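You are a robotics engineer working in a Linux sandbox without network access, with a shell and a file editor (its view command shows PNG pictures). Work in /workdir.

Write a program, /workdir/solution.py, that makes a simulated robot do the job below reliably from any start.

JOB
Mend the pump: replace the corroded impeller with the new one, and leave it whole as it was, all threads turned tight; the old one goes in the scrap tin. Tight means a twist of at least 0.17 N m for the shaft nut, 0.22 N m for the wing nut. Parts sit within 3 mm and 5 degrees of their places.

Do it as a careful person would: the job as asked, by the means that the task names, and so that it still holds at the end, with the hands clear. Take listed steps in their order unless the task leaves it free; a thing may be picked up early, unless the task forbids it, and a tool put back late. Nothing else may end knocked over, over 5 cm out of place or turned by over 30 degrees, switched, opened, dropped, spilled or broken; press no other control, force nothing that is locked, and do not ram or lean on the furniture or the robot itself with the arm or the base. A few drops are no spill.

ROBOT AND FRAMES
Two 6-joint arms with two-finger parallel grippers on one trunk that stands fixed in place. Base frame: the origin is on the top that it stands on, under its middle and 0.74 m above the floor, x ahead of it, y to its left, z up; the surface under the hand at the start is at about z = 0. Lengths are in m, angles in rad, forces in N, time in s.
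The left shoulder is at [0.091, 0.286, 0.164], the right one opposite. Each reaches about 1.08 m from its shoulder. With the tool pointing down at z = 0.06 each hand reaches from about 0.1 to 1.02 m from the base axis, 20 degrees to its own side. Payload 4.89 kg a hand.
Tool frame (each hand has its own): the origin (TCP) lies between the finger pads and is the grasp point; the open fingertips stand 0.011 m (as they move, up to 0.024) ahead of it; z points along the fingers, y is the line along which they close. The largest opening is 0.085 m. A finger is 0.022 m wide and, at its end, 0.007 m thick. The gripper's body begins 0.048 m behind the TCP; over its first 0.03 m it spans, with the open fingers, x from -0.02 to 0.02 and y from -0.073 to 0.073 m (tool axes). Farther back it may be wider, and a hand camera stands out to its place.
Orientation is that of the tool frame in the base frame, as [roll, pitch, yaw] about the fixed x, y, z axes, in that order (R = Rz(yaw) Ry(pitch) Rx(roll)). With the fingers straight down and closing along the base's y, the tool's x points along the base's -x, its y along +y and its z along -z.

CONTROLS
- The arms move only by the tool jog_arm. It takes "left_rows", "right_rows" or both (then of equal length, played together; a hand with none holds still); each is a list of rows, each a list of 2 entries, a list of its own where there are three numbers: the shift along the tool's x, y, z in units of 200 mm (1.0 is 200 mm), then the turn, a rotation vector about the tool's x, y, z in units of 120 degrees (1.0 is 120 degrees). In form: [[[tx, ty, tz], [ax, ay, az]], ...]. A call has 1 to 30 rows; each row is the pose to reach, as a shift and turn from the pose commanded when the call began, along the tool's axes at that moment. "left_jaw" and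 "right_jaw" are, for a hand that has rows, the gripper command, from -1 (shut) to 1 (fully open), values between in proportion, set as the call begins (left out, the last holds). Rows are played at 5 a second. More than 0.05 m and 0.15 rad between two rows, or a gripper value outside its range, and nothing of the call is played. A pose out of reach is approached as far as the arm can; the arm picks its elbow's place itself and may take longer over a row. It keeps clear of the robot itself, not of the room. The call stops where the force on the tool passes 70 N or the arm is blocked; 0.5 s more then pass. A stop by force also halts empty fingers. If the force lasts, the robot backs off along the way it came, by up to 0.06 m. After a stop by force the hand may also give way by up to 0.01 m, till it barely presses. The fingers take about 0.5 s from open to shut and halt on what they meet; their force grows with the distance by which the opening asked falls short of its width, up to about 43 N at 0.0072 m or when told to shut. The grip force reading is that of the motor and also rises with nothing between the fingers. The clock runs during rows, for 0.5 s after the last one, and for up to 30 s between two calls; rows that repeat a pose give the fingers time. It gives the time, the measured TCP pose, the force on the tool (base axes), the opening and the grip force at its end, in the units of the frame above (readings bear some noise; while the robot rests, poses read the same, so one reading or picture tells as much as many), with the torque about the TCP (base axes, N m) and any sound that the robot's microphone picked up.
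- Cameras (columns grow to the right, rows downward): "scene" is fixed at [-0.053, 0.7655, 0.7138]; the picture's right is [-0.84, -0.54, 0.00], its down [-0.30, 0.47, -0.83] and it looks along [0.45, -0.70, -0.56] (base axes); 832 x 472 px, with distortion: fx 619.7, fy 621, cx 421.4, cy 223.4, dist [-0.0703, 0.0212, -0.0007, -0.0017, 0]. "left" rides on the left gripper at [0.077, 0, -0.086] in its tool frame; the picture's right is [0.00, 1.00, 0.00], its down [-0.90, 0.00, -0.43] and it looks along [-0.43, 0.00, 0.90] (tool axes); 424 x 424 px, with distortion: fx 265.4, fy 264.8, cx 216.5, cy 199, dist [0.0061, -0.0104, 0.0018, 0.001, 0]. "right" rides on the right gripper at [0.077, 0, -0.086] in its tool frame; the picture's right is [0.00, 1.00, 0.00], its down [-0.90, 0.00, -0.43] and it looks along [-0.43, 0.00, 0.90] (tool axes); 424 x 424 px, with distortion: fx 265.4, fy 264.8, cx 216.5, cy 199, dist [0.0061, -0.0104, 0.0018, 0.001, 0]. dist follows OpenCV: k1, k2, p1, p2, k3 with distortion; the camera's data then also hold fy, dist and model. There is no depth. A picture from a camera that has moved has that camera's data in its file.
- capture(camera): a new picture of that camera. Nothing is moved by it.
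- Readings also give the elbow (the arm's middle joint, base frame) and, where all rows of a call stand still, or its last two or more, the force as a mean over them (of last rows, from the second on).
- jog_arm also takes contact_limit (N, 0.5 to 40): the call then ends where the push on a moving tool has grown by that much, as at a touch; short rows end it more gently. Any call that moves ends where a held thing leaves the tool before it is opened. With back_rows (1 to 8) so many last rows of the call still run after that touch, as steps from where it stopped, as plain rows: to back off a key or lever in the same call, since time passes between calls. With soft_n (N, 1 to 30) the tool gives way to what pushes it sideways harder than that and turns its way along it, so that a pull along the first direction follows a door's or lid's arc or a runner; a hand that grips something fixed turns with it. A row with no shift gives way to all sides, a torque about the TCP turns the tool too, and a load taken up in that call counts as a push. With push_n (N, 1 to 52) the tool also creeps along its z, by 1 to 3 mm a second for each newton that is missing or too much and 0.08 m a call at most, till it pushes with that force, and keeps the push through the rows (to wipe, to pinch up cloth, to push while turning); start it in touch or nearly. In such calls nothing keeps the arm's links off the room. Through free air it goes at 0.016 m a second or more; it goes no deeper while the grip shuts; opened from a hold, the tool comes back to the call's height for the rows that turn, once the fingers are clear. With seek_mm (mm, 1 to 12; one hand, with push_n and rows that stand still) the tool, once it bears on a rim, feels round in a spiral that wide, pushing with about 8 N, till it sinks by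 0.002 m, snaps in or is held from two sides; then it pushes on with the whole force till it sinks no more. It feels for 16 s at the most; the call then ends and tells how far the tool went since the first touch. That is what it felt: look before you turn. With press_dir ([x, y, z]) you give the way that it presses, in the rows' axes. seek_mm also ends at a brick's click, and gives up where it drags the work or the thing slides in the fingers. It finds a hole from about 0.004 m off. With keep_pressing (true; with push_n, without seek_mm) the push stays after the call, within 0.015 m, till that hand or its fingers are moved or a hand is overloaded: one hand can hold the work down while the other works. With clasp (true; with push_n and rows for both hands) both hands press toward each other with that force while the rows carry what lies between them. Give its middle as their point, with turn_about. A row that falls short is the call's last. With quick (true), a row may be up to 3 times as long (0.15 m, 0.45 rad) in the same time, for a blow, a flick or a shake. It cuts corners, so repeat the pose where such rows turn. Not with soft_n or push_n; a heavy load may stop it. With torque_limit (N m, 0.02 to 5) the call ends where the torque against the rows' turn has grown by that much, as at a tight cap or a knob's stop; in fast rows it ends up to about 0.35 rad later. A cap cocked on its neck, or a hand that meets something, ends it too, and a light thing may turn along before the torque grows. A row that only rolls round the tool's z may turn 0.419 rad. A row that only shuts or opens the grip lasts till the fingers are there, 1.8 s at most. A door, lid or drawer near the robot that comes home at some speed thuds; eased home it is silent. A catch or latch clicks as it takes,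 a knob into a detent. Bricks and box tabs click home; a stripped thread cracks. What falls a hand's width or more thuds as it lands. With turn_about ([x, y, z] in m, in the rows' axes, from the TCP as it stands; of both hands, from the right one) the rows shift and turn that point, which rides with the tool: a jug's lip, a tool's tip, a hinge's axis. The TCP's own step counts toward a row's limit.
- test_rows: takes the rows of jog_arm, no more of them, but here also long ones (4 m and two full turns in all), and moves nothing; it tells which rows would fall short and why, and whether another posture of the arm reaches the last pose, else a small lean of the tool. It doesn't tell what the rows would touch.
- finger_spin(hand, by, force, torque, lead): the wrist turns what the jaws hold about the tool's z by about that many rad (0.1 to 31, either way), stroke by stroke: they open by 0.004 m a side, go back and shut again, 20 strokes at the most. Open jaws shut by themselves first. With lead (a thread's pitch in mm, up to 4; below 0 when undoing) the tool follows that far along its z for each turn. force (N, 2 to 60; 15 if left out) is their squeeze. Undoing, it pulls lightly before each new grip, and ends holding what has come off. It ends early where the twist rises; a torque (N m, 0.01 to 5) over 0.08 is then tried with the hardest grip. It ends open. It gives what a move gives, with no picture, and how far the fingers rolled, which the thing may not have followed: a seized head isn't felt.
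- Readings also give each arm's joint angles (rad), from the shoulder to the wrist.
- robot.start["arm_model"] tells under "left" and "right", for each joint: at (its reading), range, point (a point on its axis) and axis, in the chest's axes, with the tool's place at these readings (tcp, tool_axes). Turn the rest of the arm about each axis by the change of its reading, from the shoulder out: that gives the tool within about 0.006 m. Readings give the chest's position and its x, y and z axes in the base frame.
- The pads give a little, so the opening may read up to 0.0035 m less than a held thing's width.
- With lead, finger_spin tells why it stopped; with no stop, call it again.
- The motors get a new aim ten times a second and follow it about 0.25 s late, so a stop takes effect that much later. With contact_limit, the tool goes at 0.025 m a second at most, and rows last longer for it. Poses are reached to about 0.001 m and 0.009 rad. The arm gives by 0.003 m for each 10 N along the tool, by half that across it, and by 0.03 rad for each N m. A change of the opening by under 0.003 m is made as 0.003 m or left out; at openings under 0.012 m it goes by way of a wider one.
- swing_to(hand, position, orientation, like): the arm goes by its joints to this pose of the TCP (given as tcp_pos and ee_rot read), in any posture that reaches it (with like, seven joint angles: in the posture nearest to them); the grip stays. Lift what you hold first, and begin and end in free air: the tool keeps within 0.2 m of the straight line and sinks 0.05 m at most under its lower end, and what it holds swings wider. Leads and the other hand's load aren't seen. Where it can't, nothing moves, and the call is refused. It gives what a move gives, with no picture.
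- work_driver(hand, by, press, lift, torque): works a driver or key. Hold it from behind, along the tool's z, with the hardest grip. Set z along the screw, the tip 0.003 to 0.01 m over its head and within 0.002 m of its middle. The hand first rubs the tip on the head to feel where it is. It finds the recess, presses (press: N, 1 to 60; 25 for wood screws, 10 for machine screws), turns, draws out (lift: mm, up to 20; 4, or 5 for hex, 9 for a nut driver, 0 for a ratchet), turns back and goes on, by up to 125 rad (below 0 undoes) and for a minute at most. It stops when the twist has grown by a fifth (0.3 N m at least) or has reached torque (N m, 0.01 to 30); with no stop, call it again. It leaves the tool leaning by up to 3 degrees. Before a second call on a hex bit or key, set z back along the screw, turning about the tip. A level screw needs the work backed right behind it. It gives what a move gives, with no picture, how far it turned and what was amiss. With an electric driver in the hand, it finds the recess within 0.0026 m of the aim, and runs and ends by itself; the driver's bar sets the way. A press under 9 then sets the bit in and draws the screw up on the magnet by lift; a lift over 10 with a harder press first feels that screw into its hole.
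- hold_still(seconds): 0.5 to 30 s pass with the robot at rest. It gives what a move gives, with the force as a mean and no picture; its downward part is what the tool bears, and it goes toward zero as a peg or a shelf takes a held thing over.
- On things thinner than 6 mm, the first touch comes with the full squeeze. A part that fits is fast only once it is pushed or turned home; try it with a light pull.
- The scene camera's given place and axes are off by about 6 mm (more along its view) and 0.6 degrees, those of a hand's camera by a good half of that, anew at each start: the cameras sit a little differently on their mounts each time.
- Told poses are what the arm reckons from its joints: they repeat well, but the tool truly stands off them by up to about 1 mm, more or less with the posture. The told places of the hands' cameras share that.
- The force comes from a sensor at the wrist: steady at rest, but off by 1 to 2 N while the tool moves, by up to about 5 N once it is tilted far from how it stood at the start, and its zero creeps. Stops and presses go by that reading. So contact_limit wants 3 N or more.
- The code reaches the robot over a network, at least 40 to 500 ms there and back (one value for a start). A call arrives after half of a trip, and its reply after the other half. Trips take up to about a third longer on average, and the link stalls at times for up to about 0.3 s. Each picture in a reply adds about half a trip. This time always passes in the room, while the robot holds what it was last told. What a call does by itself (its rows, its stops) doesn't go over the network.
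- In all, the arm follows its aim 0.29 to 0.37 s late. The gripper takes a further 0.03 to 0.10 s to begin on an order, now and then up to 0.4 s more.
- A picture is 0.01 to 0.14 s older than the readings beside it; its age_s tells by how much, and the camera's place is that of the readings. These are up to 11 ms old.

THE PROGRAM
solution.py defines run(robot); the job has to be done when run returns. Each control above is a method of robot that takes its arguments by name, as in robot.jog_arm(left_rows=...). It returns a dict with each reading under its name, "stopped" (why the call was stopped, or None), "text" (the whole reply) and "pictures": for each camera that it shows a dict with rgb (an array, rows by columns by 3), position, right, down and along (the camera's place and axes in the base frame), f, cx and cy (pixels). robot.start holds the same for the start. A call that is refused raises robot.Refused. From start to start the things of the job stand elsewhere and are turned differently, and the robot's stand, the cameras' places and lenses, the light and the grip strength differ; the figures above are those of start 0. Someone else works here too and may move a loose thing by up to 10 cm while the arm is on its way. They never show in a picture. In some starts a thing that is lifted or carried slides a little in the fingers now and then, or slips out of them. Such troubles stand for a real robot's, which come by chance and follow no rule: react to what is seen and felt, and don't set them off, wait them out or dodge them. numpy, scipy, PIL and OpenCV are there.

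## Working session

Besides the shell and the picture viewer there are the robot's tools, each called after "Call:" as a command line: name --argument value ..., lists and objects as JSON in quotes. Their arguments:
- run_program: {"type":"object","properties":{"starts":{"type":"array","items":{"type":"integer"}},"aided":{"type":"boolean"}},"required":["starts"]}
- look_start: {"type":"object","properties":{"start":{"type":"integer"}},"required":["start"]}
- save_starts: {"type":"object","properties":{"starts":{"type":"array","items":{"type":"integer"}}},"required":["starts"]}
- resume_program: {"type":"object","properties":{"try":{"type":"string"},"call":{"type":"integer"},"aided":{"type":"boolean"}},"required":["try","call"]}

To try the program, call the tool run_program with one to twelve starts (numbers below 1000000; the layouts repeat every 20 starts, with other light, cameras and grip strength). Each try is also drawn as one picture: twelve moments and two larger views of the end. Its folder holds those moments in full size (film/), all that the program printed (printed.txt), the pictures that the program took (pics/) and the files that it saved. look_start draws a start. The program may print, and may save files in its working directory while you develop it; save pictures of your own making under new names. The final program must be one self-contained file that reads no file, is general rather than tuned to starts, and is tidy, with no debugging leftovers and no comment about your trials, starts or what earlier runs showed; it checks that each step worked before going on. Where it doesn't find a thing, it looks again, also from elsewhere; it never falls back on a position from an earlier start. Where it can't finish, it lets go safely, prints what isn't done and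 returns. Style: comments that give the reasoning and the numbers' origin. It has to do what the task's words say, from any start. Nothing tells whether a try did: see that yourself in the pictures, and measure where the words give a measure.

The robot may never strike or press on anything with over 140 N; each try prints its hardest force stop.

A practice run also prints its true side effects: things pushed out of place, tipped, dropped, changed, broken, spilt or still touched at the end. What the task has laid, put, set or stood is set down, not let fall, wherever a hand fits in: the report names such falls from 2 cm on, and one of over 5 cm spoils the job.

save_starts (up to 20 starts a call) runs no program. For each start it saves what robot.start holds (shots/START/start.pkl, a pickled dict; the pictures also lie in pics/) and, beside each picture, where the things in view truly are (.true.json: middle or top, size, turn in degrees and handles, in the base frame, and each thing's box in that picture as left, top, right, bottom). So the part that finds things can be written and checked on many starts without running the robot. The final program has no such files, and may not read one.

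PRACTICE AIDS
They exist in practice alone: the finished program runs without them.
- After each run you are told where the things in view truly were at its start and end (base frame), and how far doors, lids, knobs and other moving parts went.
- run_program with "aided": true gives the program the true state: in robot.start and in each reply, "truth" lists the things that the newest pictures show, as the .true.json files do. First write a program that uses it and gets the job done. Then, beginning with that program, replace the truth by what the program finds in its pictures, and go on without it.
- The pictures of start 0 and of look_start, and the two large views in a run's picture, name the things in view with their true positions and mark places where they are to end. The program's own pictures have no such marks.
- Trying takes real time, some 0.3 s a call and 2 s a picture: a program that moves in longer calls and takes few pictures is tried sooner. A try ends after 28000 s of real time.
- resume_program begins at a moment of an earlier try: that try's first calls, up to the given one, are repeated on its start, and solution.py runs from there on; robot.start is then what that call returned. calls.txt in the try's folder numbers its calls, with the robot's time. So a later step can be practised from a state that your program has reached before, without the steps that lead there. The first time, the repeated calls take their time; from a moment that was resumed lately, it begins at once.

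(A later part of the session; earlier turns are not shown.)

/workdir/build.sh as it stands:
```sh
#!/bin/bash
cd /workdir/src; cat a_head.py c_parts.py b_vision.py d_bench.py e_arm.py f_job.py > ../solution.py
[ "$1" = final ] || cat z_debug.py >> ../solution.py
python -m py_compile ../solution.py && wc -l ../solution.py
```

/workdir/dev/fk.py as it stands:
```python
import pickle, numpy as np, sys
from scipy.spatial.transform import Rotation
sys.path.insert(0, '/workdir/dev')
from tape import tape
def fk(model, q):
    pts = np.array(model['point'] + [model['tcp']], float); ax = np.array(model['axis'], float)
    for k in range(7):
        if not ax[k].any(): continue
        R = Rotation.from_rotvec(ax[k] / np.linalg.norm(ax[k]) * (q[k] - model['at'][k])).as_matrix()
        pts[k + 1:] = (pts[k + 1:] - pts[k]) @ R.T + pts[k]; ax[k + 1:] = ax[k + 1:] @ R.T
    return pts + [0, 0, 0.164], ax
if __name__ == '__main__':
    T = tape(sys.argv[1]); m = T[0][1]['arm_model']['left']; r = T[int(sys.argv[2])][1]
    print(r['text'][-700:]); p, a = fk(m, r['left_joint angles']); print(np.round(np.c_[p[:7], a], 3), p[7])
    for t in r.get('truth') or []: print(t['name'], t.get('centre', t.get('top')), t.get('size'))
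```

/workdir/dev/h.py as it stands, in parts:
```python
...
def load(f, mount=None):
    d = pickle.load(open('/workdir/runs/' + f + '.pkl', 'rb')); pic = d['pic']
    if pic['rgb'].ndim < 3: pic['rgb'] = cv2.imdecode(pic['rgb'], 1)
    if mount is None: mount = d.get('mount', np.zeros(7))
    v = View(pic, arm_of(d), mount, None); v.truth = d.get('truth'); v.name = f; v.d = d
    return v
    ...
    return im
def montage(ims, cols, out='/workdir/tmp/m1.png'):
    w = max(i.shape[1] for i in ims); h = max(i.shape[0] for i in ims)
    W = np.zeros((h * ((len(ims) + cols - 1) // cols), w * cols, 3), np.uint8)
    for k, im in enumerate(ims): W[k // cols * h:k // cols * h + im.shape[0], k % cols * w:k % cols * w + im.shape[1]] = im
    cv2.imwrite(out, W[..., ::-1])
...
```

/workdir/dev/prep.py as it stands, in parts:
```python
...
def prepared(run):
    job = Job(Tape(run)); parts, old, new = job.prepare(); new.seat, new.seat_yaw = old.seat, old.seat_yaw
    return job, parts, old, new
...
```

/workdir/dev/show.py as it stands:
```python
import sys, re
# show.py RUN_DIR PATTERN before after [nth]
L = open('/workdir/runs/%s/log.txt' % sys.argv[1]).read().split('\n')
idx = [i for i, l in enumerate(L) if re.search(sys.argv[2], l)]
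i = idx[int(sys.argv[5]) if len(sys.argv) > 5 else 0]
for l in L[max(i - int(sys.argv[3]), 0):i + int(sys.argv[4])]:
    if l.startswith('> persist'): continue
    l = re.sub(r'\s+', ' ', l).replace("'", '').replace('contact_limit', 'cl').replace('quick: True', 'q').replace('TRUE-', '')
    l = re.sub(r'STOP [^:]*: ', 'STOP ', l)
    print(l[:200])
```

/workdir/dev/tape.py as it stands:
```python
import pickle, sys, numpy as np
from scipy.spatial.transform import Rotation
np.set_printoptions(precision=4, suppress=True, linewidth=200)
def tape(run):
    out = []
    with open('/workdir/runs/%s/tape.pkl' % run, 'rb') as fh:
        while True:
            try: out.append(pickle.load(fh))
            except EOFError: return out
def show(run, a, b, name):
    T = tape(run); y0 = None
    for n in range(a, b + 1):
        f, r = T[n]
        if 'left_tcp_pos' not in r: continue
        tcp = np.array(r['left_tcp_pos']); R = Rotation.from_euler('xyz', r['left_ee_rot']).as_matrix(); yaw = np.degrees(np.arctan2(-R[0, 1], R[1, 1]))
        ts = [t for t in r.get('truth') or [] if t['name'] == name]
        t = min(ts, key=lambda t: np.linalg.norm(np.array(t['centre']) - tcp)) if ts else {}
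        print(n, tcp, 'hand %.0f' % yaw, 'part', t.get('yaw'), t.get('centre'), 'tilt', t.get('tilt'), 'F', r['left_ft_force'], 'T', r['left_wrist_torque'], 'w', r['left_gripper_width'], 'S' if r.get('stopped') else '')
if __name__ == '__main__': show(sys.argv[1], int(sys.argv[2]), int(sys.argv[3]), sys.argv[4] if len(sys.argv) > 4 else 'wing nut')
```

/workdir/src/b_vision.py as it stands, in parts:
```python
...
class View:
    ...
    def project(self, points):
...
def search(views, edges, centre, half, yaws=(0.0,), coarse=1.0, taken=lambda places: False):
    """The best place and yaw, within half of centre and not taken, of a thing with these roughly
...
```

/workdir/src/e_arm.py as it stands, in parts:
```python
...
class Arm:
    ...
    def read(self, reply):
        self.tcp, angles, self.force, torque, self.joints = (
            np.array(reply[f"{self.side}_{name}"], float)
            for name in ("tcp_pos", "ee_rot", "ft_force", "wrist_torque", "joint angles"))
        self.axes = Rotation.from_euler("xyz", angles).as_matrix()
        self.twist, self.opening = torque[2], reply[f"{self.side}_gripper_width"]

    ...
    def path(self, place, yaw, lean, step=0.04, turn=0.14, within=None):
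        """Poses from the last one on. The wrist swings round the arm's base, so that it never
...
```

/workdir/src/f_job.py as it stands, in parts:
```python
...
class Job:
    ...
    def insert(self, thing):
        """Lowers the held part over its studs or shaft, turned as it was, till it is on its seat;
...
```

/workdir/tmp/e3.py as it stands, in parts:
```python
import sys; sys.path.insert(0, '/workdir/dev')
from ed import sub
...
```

```bash
cd /workdir; python dev/show.py 023_start30 'DROP wing nut 2' 0 140 | grep -E 'LOCATE|look_round|survey|FOUND|!!|SEE'; echo; python dev/show.py 023_start28 'DROP shaft nut pump' 0 130 | grep -E 'LOCATE|look_round|survey|FOUND|!!|SEE'; echo;  python dev/show.py 023_start38 'DROP shaft nut pump' 0 130 | grep -E 'LOCATE|look_round|survey|FOUND|!!|SEE'
```

```text
> look_round [0.2376 0.055 0. ]
LOCATE 0.23 t0 [0.233 0.083 0.018] 2.82 | 0.19 t118 [0.343 0.096 0.001] 3.85 | 0.18 t90 [ 0.341 0.092 -0.004] 3.69
> look_round [0.2325 0.0827 0.0175]
LOCATE 0.15 t0 [0.3 0.076 0.132] 1.16 | 0.00 t90 [0.218 0.119 0.001] 4.10 | 0.00 t118 [ 0.202 0.081 -0.003] 4.64
> look_round [0.3431 0.096 0.0014]
LOCATE 0.28 t90 [0.346 0.095 0.009] 3.80 | 0.27 t118 [ 0.345 0.092 -0.002] 3.75 | 0.15 t0 [0.339 0.075 0.028] 2.68
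> survey
LOCATE 0.33 t0 [0.419 0.438 0.009] 3.19 | 0.25 t118 [ 0.345 0.1 -0.006] 4.06 | 0.23 t90 [ 0.546 0.408 -0.002] 4.68
> look_round [0.4195 0.4384 0.0086]
LOCATE 0.22 t90 [ 0.415 0.437 -0.002] 2.97 | 0.11 t0 [0.414 0.445 0.032] 2.86 | 0.11 t118 [ 0.426 0.436 -0. ] 3.59
> look_round [ 0.5456 0.4084 -0.0025]
LOCATE 0.20 t90 [ 0.551 0.406 -0. ] 3.50 | 0.13 t0 [0.549 0.426 0.028] 1.22 | 0.16 t118 [0.549 0.407 0.004] -0.29
FOUND <wing nut 2 [0.3461 0.0952 0.0091] 3.795> [-0. -0.] fitted False tipped 90 err [114.1 13.2 -12.9] tilt 0
!! Setback: the hand met something on its way
> look_round [0.3461 0.0952 0. ]
LOCATE 0.28 t118 [ 0.345 0.092 -0.003] 3.67 | 0.27 t90 [ 0.345 0.093 -0.005] 3.68 | 0.18 t0 [0.359 0.051 0.029] 2.41
> look_round [ 0.3454 0.0922 -0.0029]
LOCATE 0.27 t118 [ 0.345 0.092 -0.001] 3.66 | 0.19 t0 [0.332 0.054 0.01 ] 4.74 | 0.23 t90 [ 0.342 0.093 -0.001] 3.64
> look_round [0.3591 0.0512 0.0286]
LOCATE 0.20 t118 [0.347 0.091 0.003] 3.70 | 0.14 t0 [0.363 0.029 0.016] 3.23 | 0.18 t90 [ 0.343 0.092 -0.004] 3.71
> survey

> look_round [0.2429 0.2385 0. ]
LOCATE 0.66 t0 [0.29 0.108 0.152] -1.24 | 0.34 t180 [0.259 0.202 0.006] -1.24 | 0.20 t90 [0.26 0.2 0.002] -1.96
> look_round [0.2899 0.1078 0.1525]
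LOCATE 0.53 t0 [0.253 0.038 0.143] -1.24 | 0.14 t90 [0.333 0.15 0. ] -0.02 | 0.08 t180 [ 0.253 0.147 -0. ] -1.24
> look_round [0.2592 0.2019 0.0061]
LOCATE 0.52 t0 [0.287 0.102 0.157] -1.24 | 0.24 t90 [ 0.26 0.198 -0.003] -2.67 | 0.27 t180 [ 0.264 0.195 -0.004] -1.24
> look_round [0.2597 0.2005 0.0019]
LOCATE 0.53 t0 [0.288 0.102 0.157] -1.24 | 0.39 t180 [ 0.259 0.197 -0.002] -1.24 | 0.24 t90 [0.26 0.196 0.002] 0.40
> survey
LOCATE 0.57 t0 [ 0.232 -0.198 0.024] -1.24 | 0.18 t90 [ 0.1 -0.12 0.001] -1.21 | 0.17 t180 [ 0.083 -0.016 -0.001] -1.24
> look_round [ 0.2322 -0.1976 0.0241]
LOCATE 0.49 t0 [ 0.23 -0.2 0.026] -1.24 | 0.06 t90 [ 0.268 -0.157 -0.002] -0.79 | 0.06 t180 [ 0.271 -0.161 -0.005] -1.24
> look_round [ 0.1001 -0.1205 0.0012]
LOCATE 0.25 t0 [ 0.107 -0.117 0.018] -1.24 | 0.15 t180 [ 0.116 -0.111 0.001] -1.24 | 0.12 t90 [ 0.1 -0.119 0.001] -1.29
> look_round [ 0.0826 -0.0155 -0.0005]
LOCATE 0.35 t0 [ 0.093 -0.016 0.008] -1.24 | 0.15 t90 [ 0.09 -0.014 0.001] -2.02 | 0.15 t180 [ 0.088 -0.016 -0.004] -1.24
FOUND <shaft nut [0.2876 0.1016 0.157 ] -1.239> [0. 0.] fitted True tipped 0 
SEE shaft nut True pic 486 agree 0.85 [0.2943 0.1013 0.157 ] -1.239 moved [ 6.7 -0.2] err [ 32.3 -93.7 157. ] dyaw 6.0 tilt 0
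!! Setback: the fingers did not close on the shaft nut
> look_round [0.2903 0.0997 0. ]
LOCATE 0.49 t0 [0.254 0.163 0.14 ] -1.24 | 0.33 t180 [ 0.261 0.195 -0.003] -1.24 | 0.20 t90 [0.262 0.193 0.002] -2.42
> look_round [0.2538 0.1632 0.1403]

> look_round [0.3584 0.2338 0. ]
LOCATE 0.51 t0 [0.309 0.065 0.132] 0.93 | 0.24 t180 [0.214 0.31 0.002] 0.93 | 0.15 t90 [ 0.38 0.172 -0.003] 1.54
> look_round [0.3094 0.0655 0.1317]
LOCATE 0.70 t0 [0.301 0.107 0.024] 0.93 | 0.13 t180 [0.339 0.06 0.001] 0.93 | 0.09 t90 [0.281 0.028 0.001] 1.53
FOUND <shaft nut [0.301 0.1074 0.0236] 0.932> [-0. 0.] fitted False tipped 0 
!! Setback: the hand met something on its way
> look_round [0.301 0.1074 0. ]
LOCATE 0.51 t0 [0.253 0.088 0.14 ] 0.93 | 0.28 t180 [ 0.261 0.253 -0.001] 0.93 | 0.09 t90 [0.236 0.059 0.002] -0.03
> look_round [0.2529 0.0878 0.1404]
LOCATE 0.55 t0 [0.253 0.087 0.142] 0.93 | 0.13 t90 [ 0.221 0.107 -0.001] 1.78 | 0.14 t180 [0.293 0.054 0.001] 0.93
> look_round [ 0.2606 0.2535 -0.001 ]
LOCATE 0.55 t0 [0.253 0.214 0.141] 0.93 | 0.23 t180 [0.282 0.277 0.001] 0.93 | 0.14 t90 [ 0.297 0.259 -0.001] 0.54
> look_round [0.2358 0.0595 0.0019]
LOCATE 0.57 t0 [0.253 0.088 0.144] 0.93 | 0.09 t180 [0.231 0.1 0.004] 0.93 | 0.06 t90 [ 0.199 0.095 -0.001] 1.55
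> survey
LOCATE 0.44 t0 [0.254 0.213 0.141] 0.93 | 0.32 t180 [0.312 0.26 0.001] 0.93 | 0.19 t90 [ 0.223 -0.193 -0.001] 1.60
> look_round [0.3123 0.26 0.0005]
LOCATE 0.51 t0 [0.287 0.156 0.157] 0.93 | 0.25 t180 [0.312 0.258 0.001] 0.93 | 0.11 t90 [0.271 0.241 0.005] 0.15
> look_round [ 0.2234 -0.1932 -0.0013]
LOCATE 0.19 t0 [ 0.244 -0.151 0.001] 0.93 | 0.10 t90 [ 0.223 -0.228 -0.003] 1.77 | 0.11 t180 [ 0.202 -0.175 0.001] 0.93
FOUND <shaft nut [0.2532 0.0878 0.1438] 0.932> [-0. 0.] fitted False tipped 0 
SEE shaft nut True pic 1268 agree 0.39 [0.2538 0.0875 0.1438] 0.932 moved [ 0.6 -0.3] 
SEE shaft nut False pic 1272 agree 0.16 [0.2538 0.0875 0.1438] 0.932 moved [0. 0.] 
!! Setback: the fingers did not close on the shaft nut
```

```bash
cd /workdir; ./build.sh; cat > dev/t45.py <<'E'
import sys; sys.path.insert(0,'/workdir/dev')
from prep import *
from multiprocessing import Pool
def one(run):
    job, parts, old, new = prepared(run)
    top = (job.bench.free < 0).sum(-1); i, j = np.round((job.pump[:2] + [0.2, 0.55]) / 0.01).astype(int)
    T = top[i - 17:i + 18, j - 17:j + 18][::-1, ::-1]
    im = cv2.applyColorMap((T * 17).astype(np.uint8), cv2.COLORMAP_JET); im[T == 0] = 255
    im = cv2.resize(im, None, fx=8, fy=8, interpolation=cv2.INTER_NEAREST); cv2.circle(im, (140, 140), 100, (0, 0, 0), 1); cv2.putText(im, run, (2, 12), 0, 0.5, (0, 0, 255))
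    return im
runs = sorted(d.split('/')[-1] for d in glob.glob('/workdir/runs/023*'))
with Pool(2) as p: ims = p.map(one, runs)
cv2.imwrite('/workdir/tmp/m1.png', np.vstack([np.hstack(ims[k:k + 4]) for k in range(0, 12, 4)]))
E
python dev/t45.py; python - <<'E'
import sys; sys.path.insert(0,'/workdir/dev')
from h import *
import re
ims = []
for run in ('023_start39', '023_start38', '023_start22'):
    L = open('/workdir/runs/%s/log.txt' % run).read()
    pump = np.array(re.search(r'PUMP \[(.*?)\]', L)[1].split(), float)
    caps = [int(x) for x in re.findall(r'#(\d+) t=\S+ capture', L)]
    mount = load('%s/%03d' % (run, caps[14])).d['mount']
    for c in caps[9:13]:
        v = load('%s/%03d' % (run, c), mount); st = np.arange(-0.16, 0.16, 0.001)
        G = pump + np.stack([*np.meshgrid(-st, -st, indexing='ij'), np.full((320, 320), 0.142)], -1)
        im = cv2.remap(v.rgb, v.project(G).astype(np.float32), None, cv2.INTER_LINEAR)
        for r in (100, 125, 150): cv2.circle(im, (160, 160), r, (255, 0, 0), 1)
        ims.append(im)
montage(ims, 4, '/workdir/tmp/m2.png')
E
```

```text
1576 ../solution.py
```

View /workdir/tmp/m1.png

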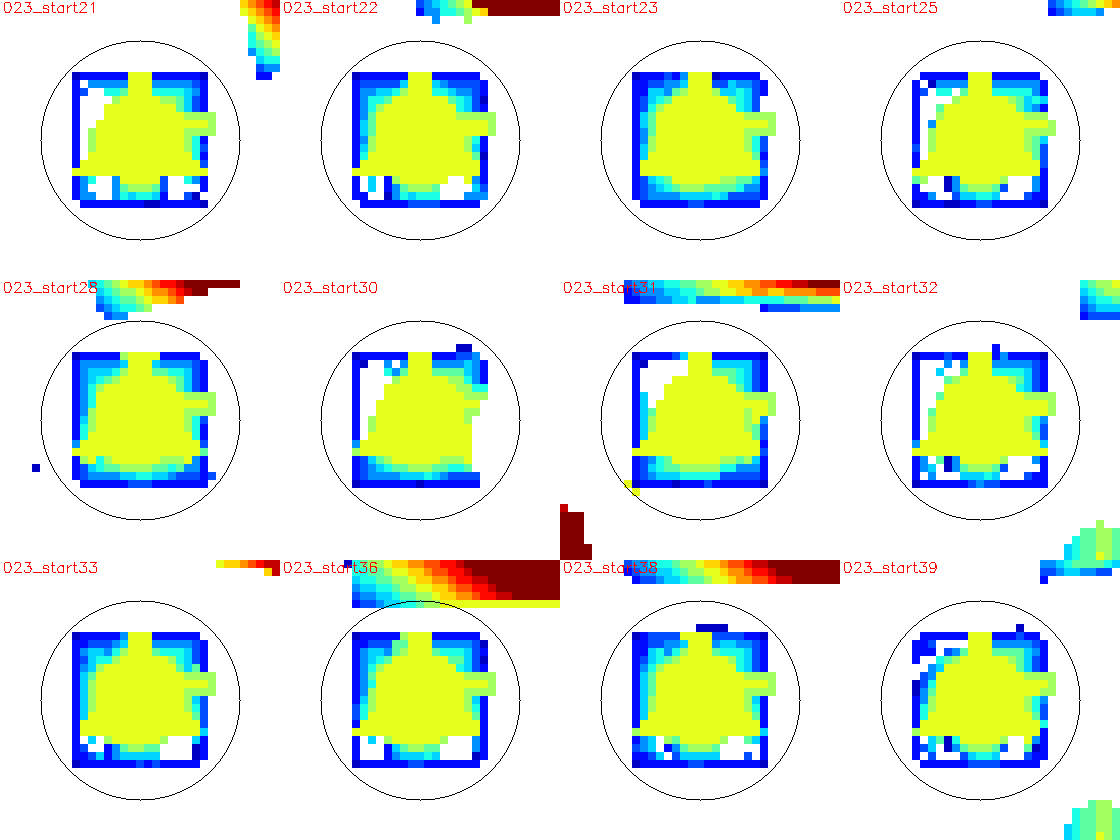

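View /workdir/tmp/m2.png

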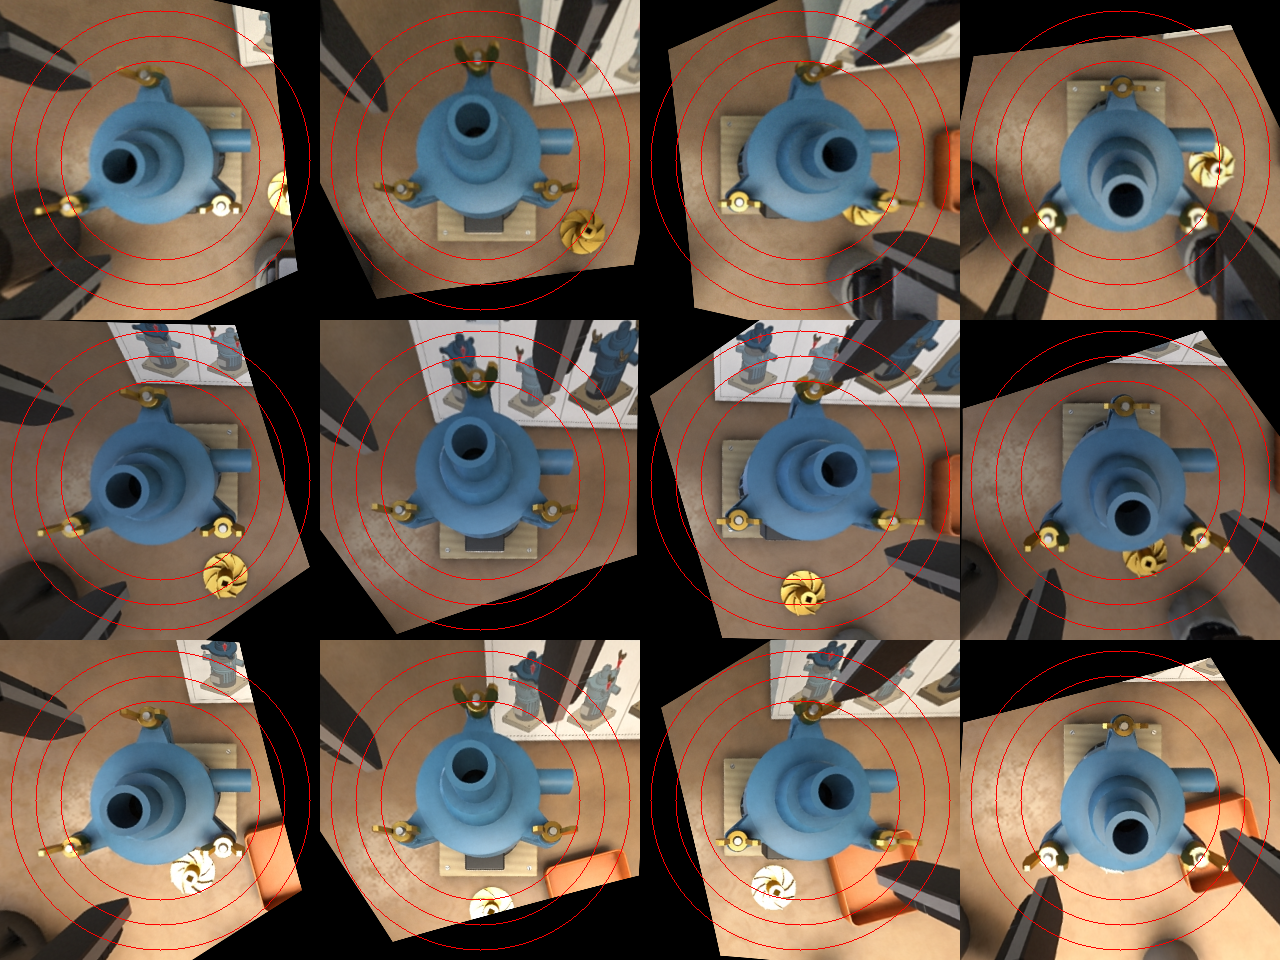

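```bash
cd /workdir; for n in 545 594 643; do python dev/show.py 023_start39 "^#$n " 1 1; done; python dev/fk.py 023_start39 496 | tail -22; python dev/fk.py 023_start39 545 | grep -A8 '^\[\['; python - <<'E'
import sys; sys.path.insert(0,'/workdir/dev')
from tape import *
T = tape('023_start39')
for n in (495, 496, 545, 594, 643):
    r = T[n][1]; R = Rotation.from_euler('xyz', r['left_ee_rot']).as_matrix(); print(n, r['left_tcp_pos'], R[:, 2], r['left_ft_force'], r['left_wrist_torque'], r['stopped'])
print(T[496][1]['text'][-500:])
E
sed -n 495,497p runs/023_start39/calls.txt | cut -c1-300
```

```text
#544 t=1168.5 l r3 {} [0.2397 0.0404 0.1603] y1.866 F [ 1.4 -5.1 4.9] Tz 0.11 w 0.0389 g 1.0 
#545 t=1169.7 l r18 {cl: 8} [0.2388 0.0405 0.1559] y1.865 F [ 0.5 -2.4 -4.9] Tz 0.06 w 0.0383 g 0.1 STOP the force on the tool changed by as much 
#593 t=1260.1 l r16 {q, jaw: -0.09} [0.2358 0.038 0.2191] y1.341 F [0.5 0.8 0.2] Tz -0.02 w 0.0383 g 0.1 
#594 t=1263.3 l r29 {cl: 8} [0.2361 0.0379 0.1681] y1.342 F [ 1. -0.7 0.8] Tz -0.02 w 0.0383 g 0.0 STOP the force on the tool changed by as muc 
#642 t=1353.6 l r15 {q, jaw: -0.09} [0.2374 0.041 0.2185] y1.343 F [ 0.3 -0.1 0.1] Tz -0.01 w 0.0391 g 0.0 
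#643 t=1356.6 l r29 {cl: 8} [0.2379 0.0408 0.1697] y1.343 F [ 1. -0.5 0.4] Tz 0.0 w 0.0389 g 0.1 STOP the force on the tool changed by as muc 
left joints allow a turn about the tool's z of: [5.76, -0.175]
chest position: [-0.0, 0.0, 0.164]
chest axes: [[1.0, 0.0, 0.0], [0.0, 1.0, 0.0], [0.0, 0.0, 1.0]]
stops so far: 1, the hardest at 70 N
stopped in row 3 (left hand): the force on the tool passed its limit at 70 N (the readings are from after the stop); the commanded pose is now the measured one
[[ 0.06   0.42   0.164  0.     0.    -1.   ]
 [-0.048  0.334  0.164  0.78   0.626  0.   ]
 [-0.048  0.334  0.164  0.     0.     0.   ]
 [ 0.085  0.378  0.586  0.78   0.626  0.   ]
 [ 0.308  0.1    0.422 -0.78  -0.626 -0.   ]
 [ 0.209  0.021  0.422  0.583 -0.725 -0.366]
 [ 0.256 -0.015  0.293  0.114 -0.373  0.921]] [0.2396 0.0383 0.1625]
new impeller [0.126, -0.012, 0.013] [0.076, 0.076, 0.026]
diffuser plate [0.261, -0.03, 0.014] [0.094, 0.094, 0.027]
pump cover [0.404, 0.201, 0.026] [0.15, 0.141, 0.052]
shaft nut [0.238, 0.045, 0.008] [0.025, 0.025, 0.016]
wing nut [0.544, 0.272, 0.011] [0.036, 0.018, 0.022]
wing nut [0.55, 0.18, 0.011] [0.036, 0.018, 0.022]
wing nut [0.459, 0.311, 0.011] [0.036, 0.018, 0.022]
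scrap tin [0.18, -0.195, 0.004] [0.118, 0.118]
leaflet [0.463, -0.124, 0.133] [0.42, 0.193, 0.265]
scrap tin [0.18, -0.195, 0.015] [0.13, 0.13, 0.03]
[[ 0.06   0.42   0.164  0.     0.    -1.   ]
 [-0.044  0.329  0.164  0.755  0.656  0.   ]
 [-0.044  0.329  0.164  0.     0.     0.   ]
 [ 0.054  0.416  0.589  0.755  0.656 -0.   ]
 [ 0.283  0.152  0.411 -0.755 -0.656 -0.   ]
 [ 0.187  0.069  0.411  0.646 -0.742 -0.179]
 [ 0.247  0.014  0.295  0.055 -0.189  0.98 ]] [0.2387 0.0405 0.1558]
new impeller [0.126, -0.012, 0.013] [0.076, 0.076, 0.026]
diffuser plate [0.261, -0.03, 0.014] [0.094, 0.094, 0.027]
495 [0.2393, 0.0381, 0.2002] [-0.1084  0.3721 -0.9218] [-0.1, 1.1, -0.6] [-0.15, 0.02, -0.02] None
496 [0.2397, 0.0384, 0.162] [-0.1142  0.3733 -0.9207] [-1.0, 0.7, 0.8] [-0.13, -0.11, -0.09] stopped in row 3 (left hand): the force on the tool passed its limit at 70 N (the readings are from after the stop); the commanded pose is now the measured one
545 [0.2388, 0.0405, 0.1559] [-0.0559  0.1896 -0.9803] [0.5, -2.4, -4.9] [-0.24, -0.17, 0.06] stopped in row 3 (left hand): the force on the tool changed by as much as was asked; the commanded pose now lies on the row's line, as far along as the tool got
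594 [0.2361, 0.0379, 0.1681] [ 0.0864  0.3844 -0.9191] [1.0, -0.7, 0.8] [-0.14, 0.03, -0.02] stopped in row 12 (left hand): the force on the tool changed by as much as was asked; the commanded pose now lies on the row's line, as far along as the tool got
643 [0.2379, 0.0408, 0.1697] [ 0.045   0.1965 -0.9795] [1.0, -0.5, 0.4] [-0.04, 0.05, 0.0] stopped in row 12 (left hand): the force on the tool changed by as much as was asked; the commanded pose now lies on the row's line, as far along as the tool got
dth: 0.0853
right_grip_force: 0.1
right_joint angles: [-2.503, -0.143, 0.0, 1.3, 1.157, 1.571, -0.003]
right_elbow: [0.1132, -0.3898, 0.5851]
left joints allow a turn about the tool's z of: [5.76, -0.175]
chest position: [-0.0, 0.0, 0.164]
chest axes: [[1.0, 0.0, 0.0], [0.0, 1.0, 0.0], [0.0, 0.0, 1.0]]
stops so far: 1, the hardest at 70 N
stopped in row 3 (left hand): the force on the tool passed its limit at 70 N (the readings are from after the stop); the commanded pose is now the measured one
495 1075.7 s jog_arm
496 1077.0 s jog_arm
497 1078.9 s jog_arm
```

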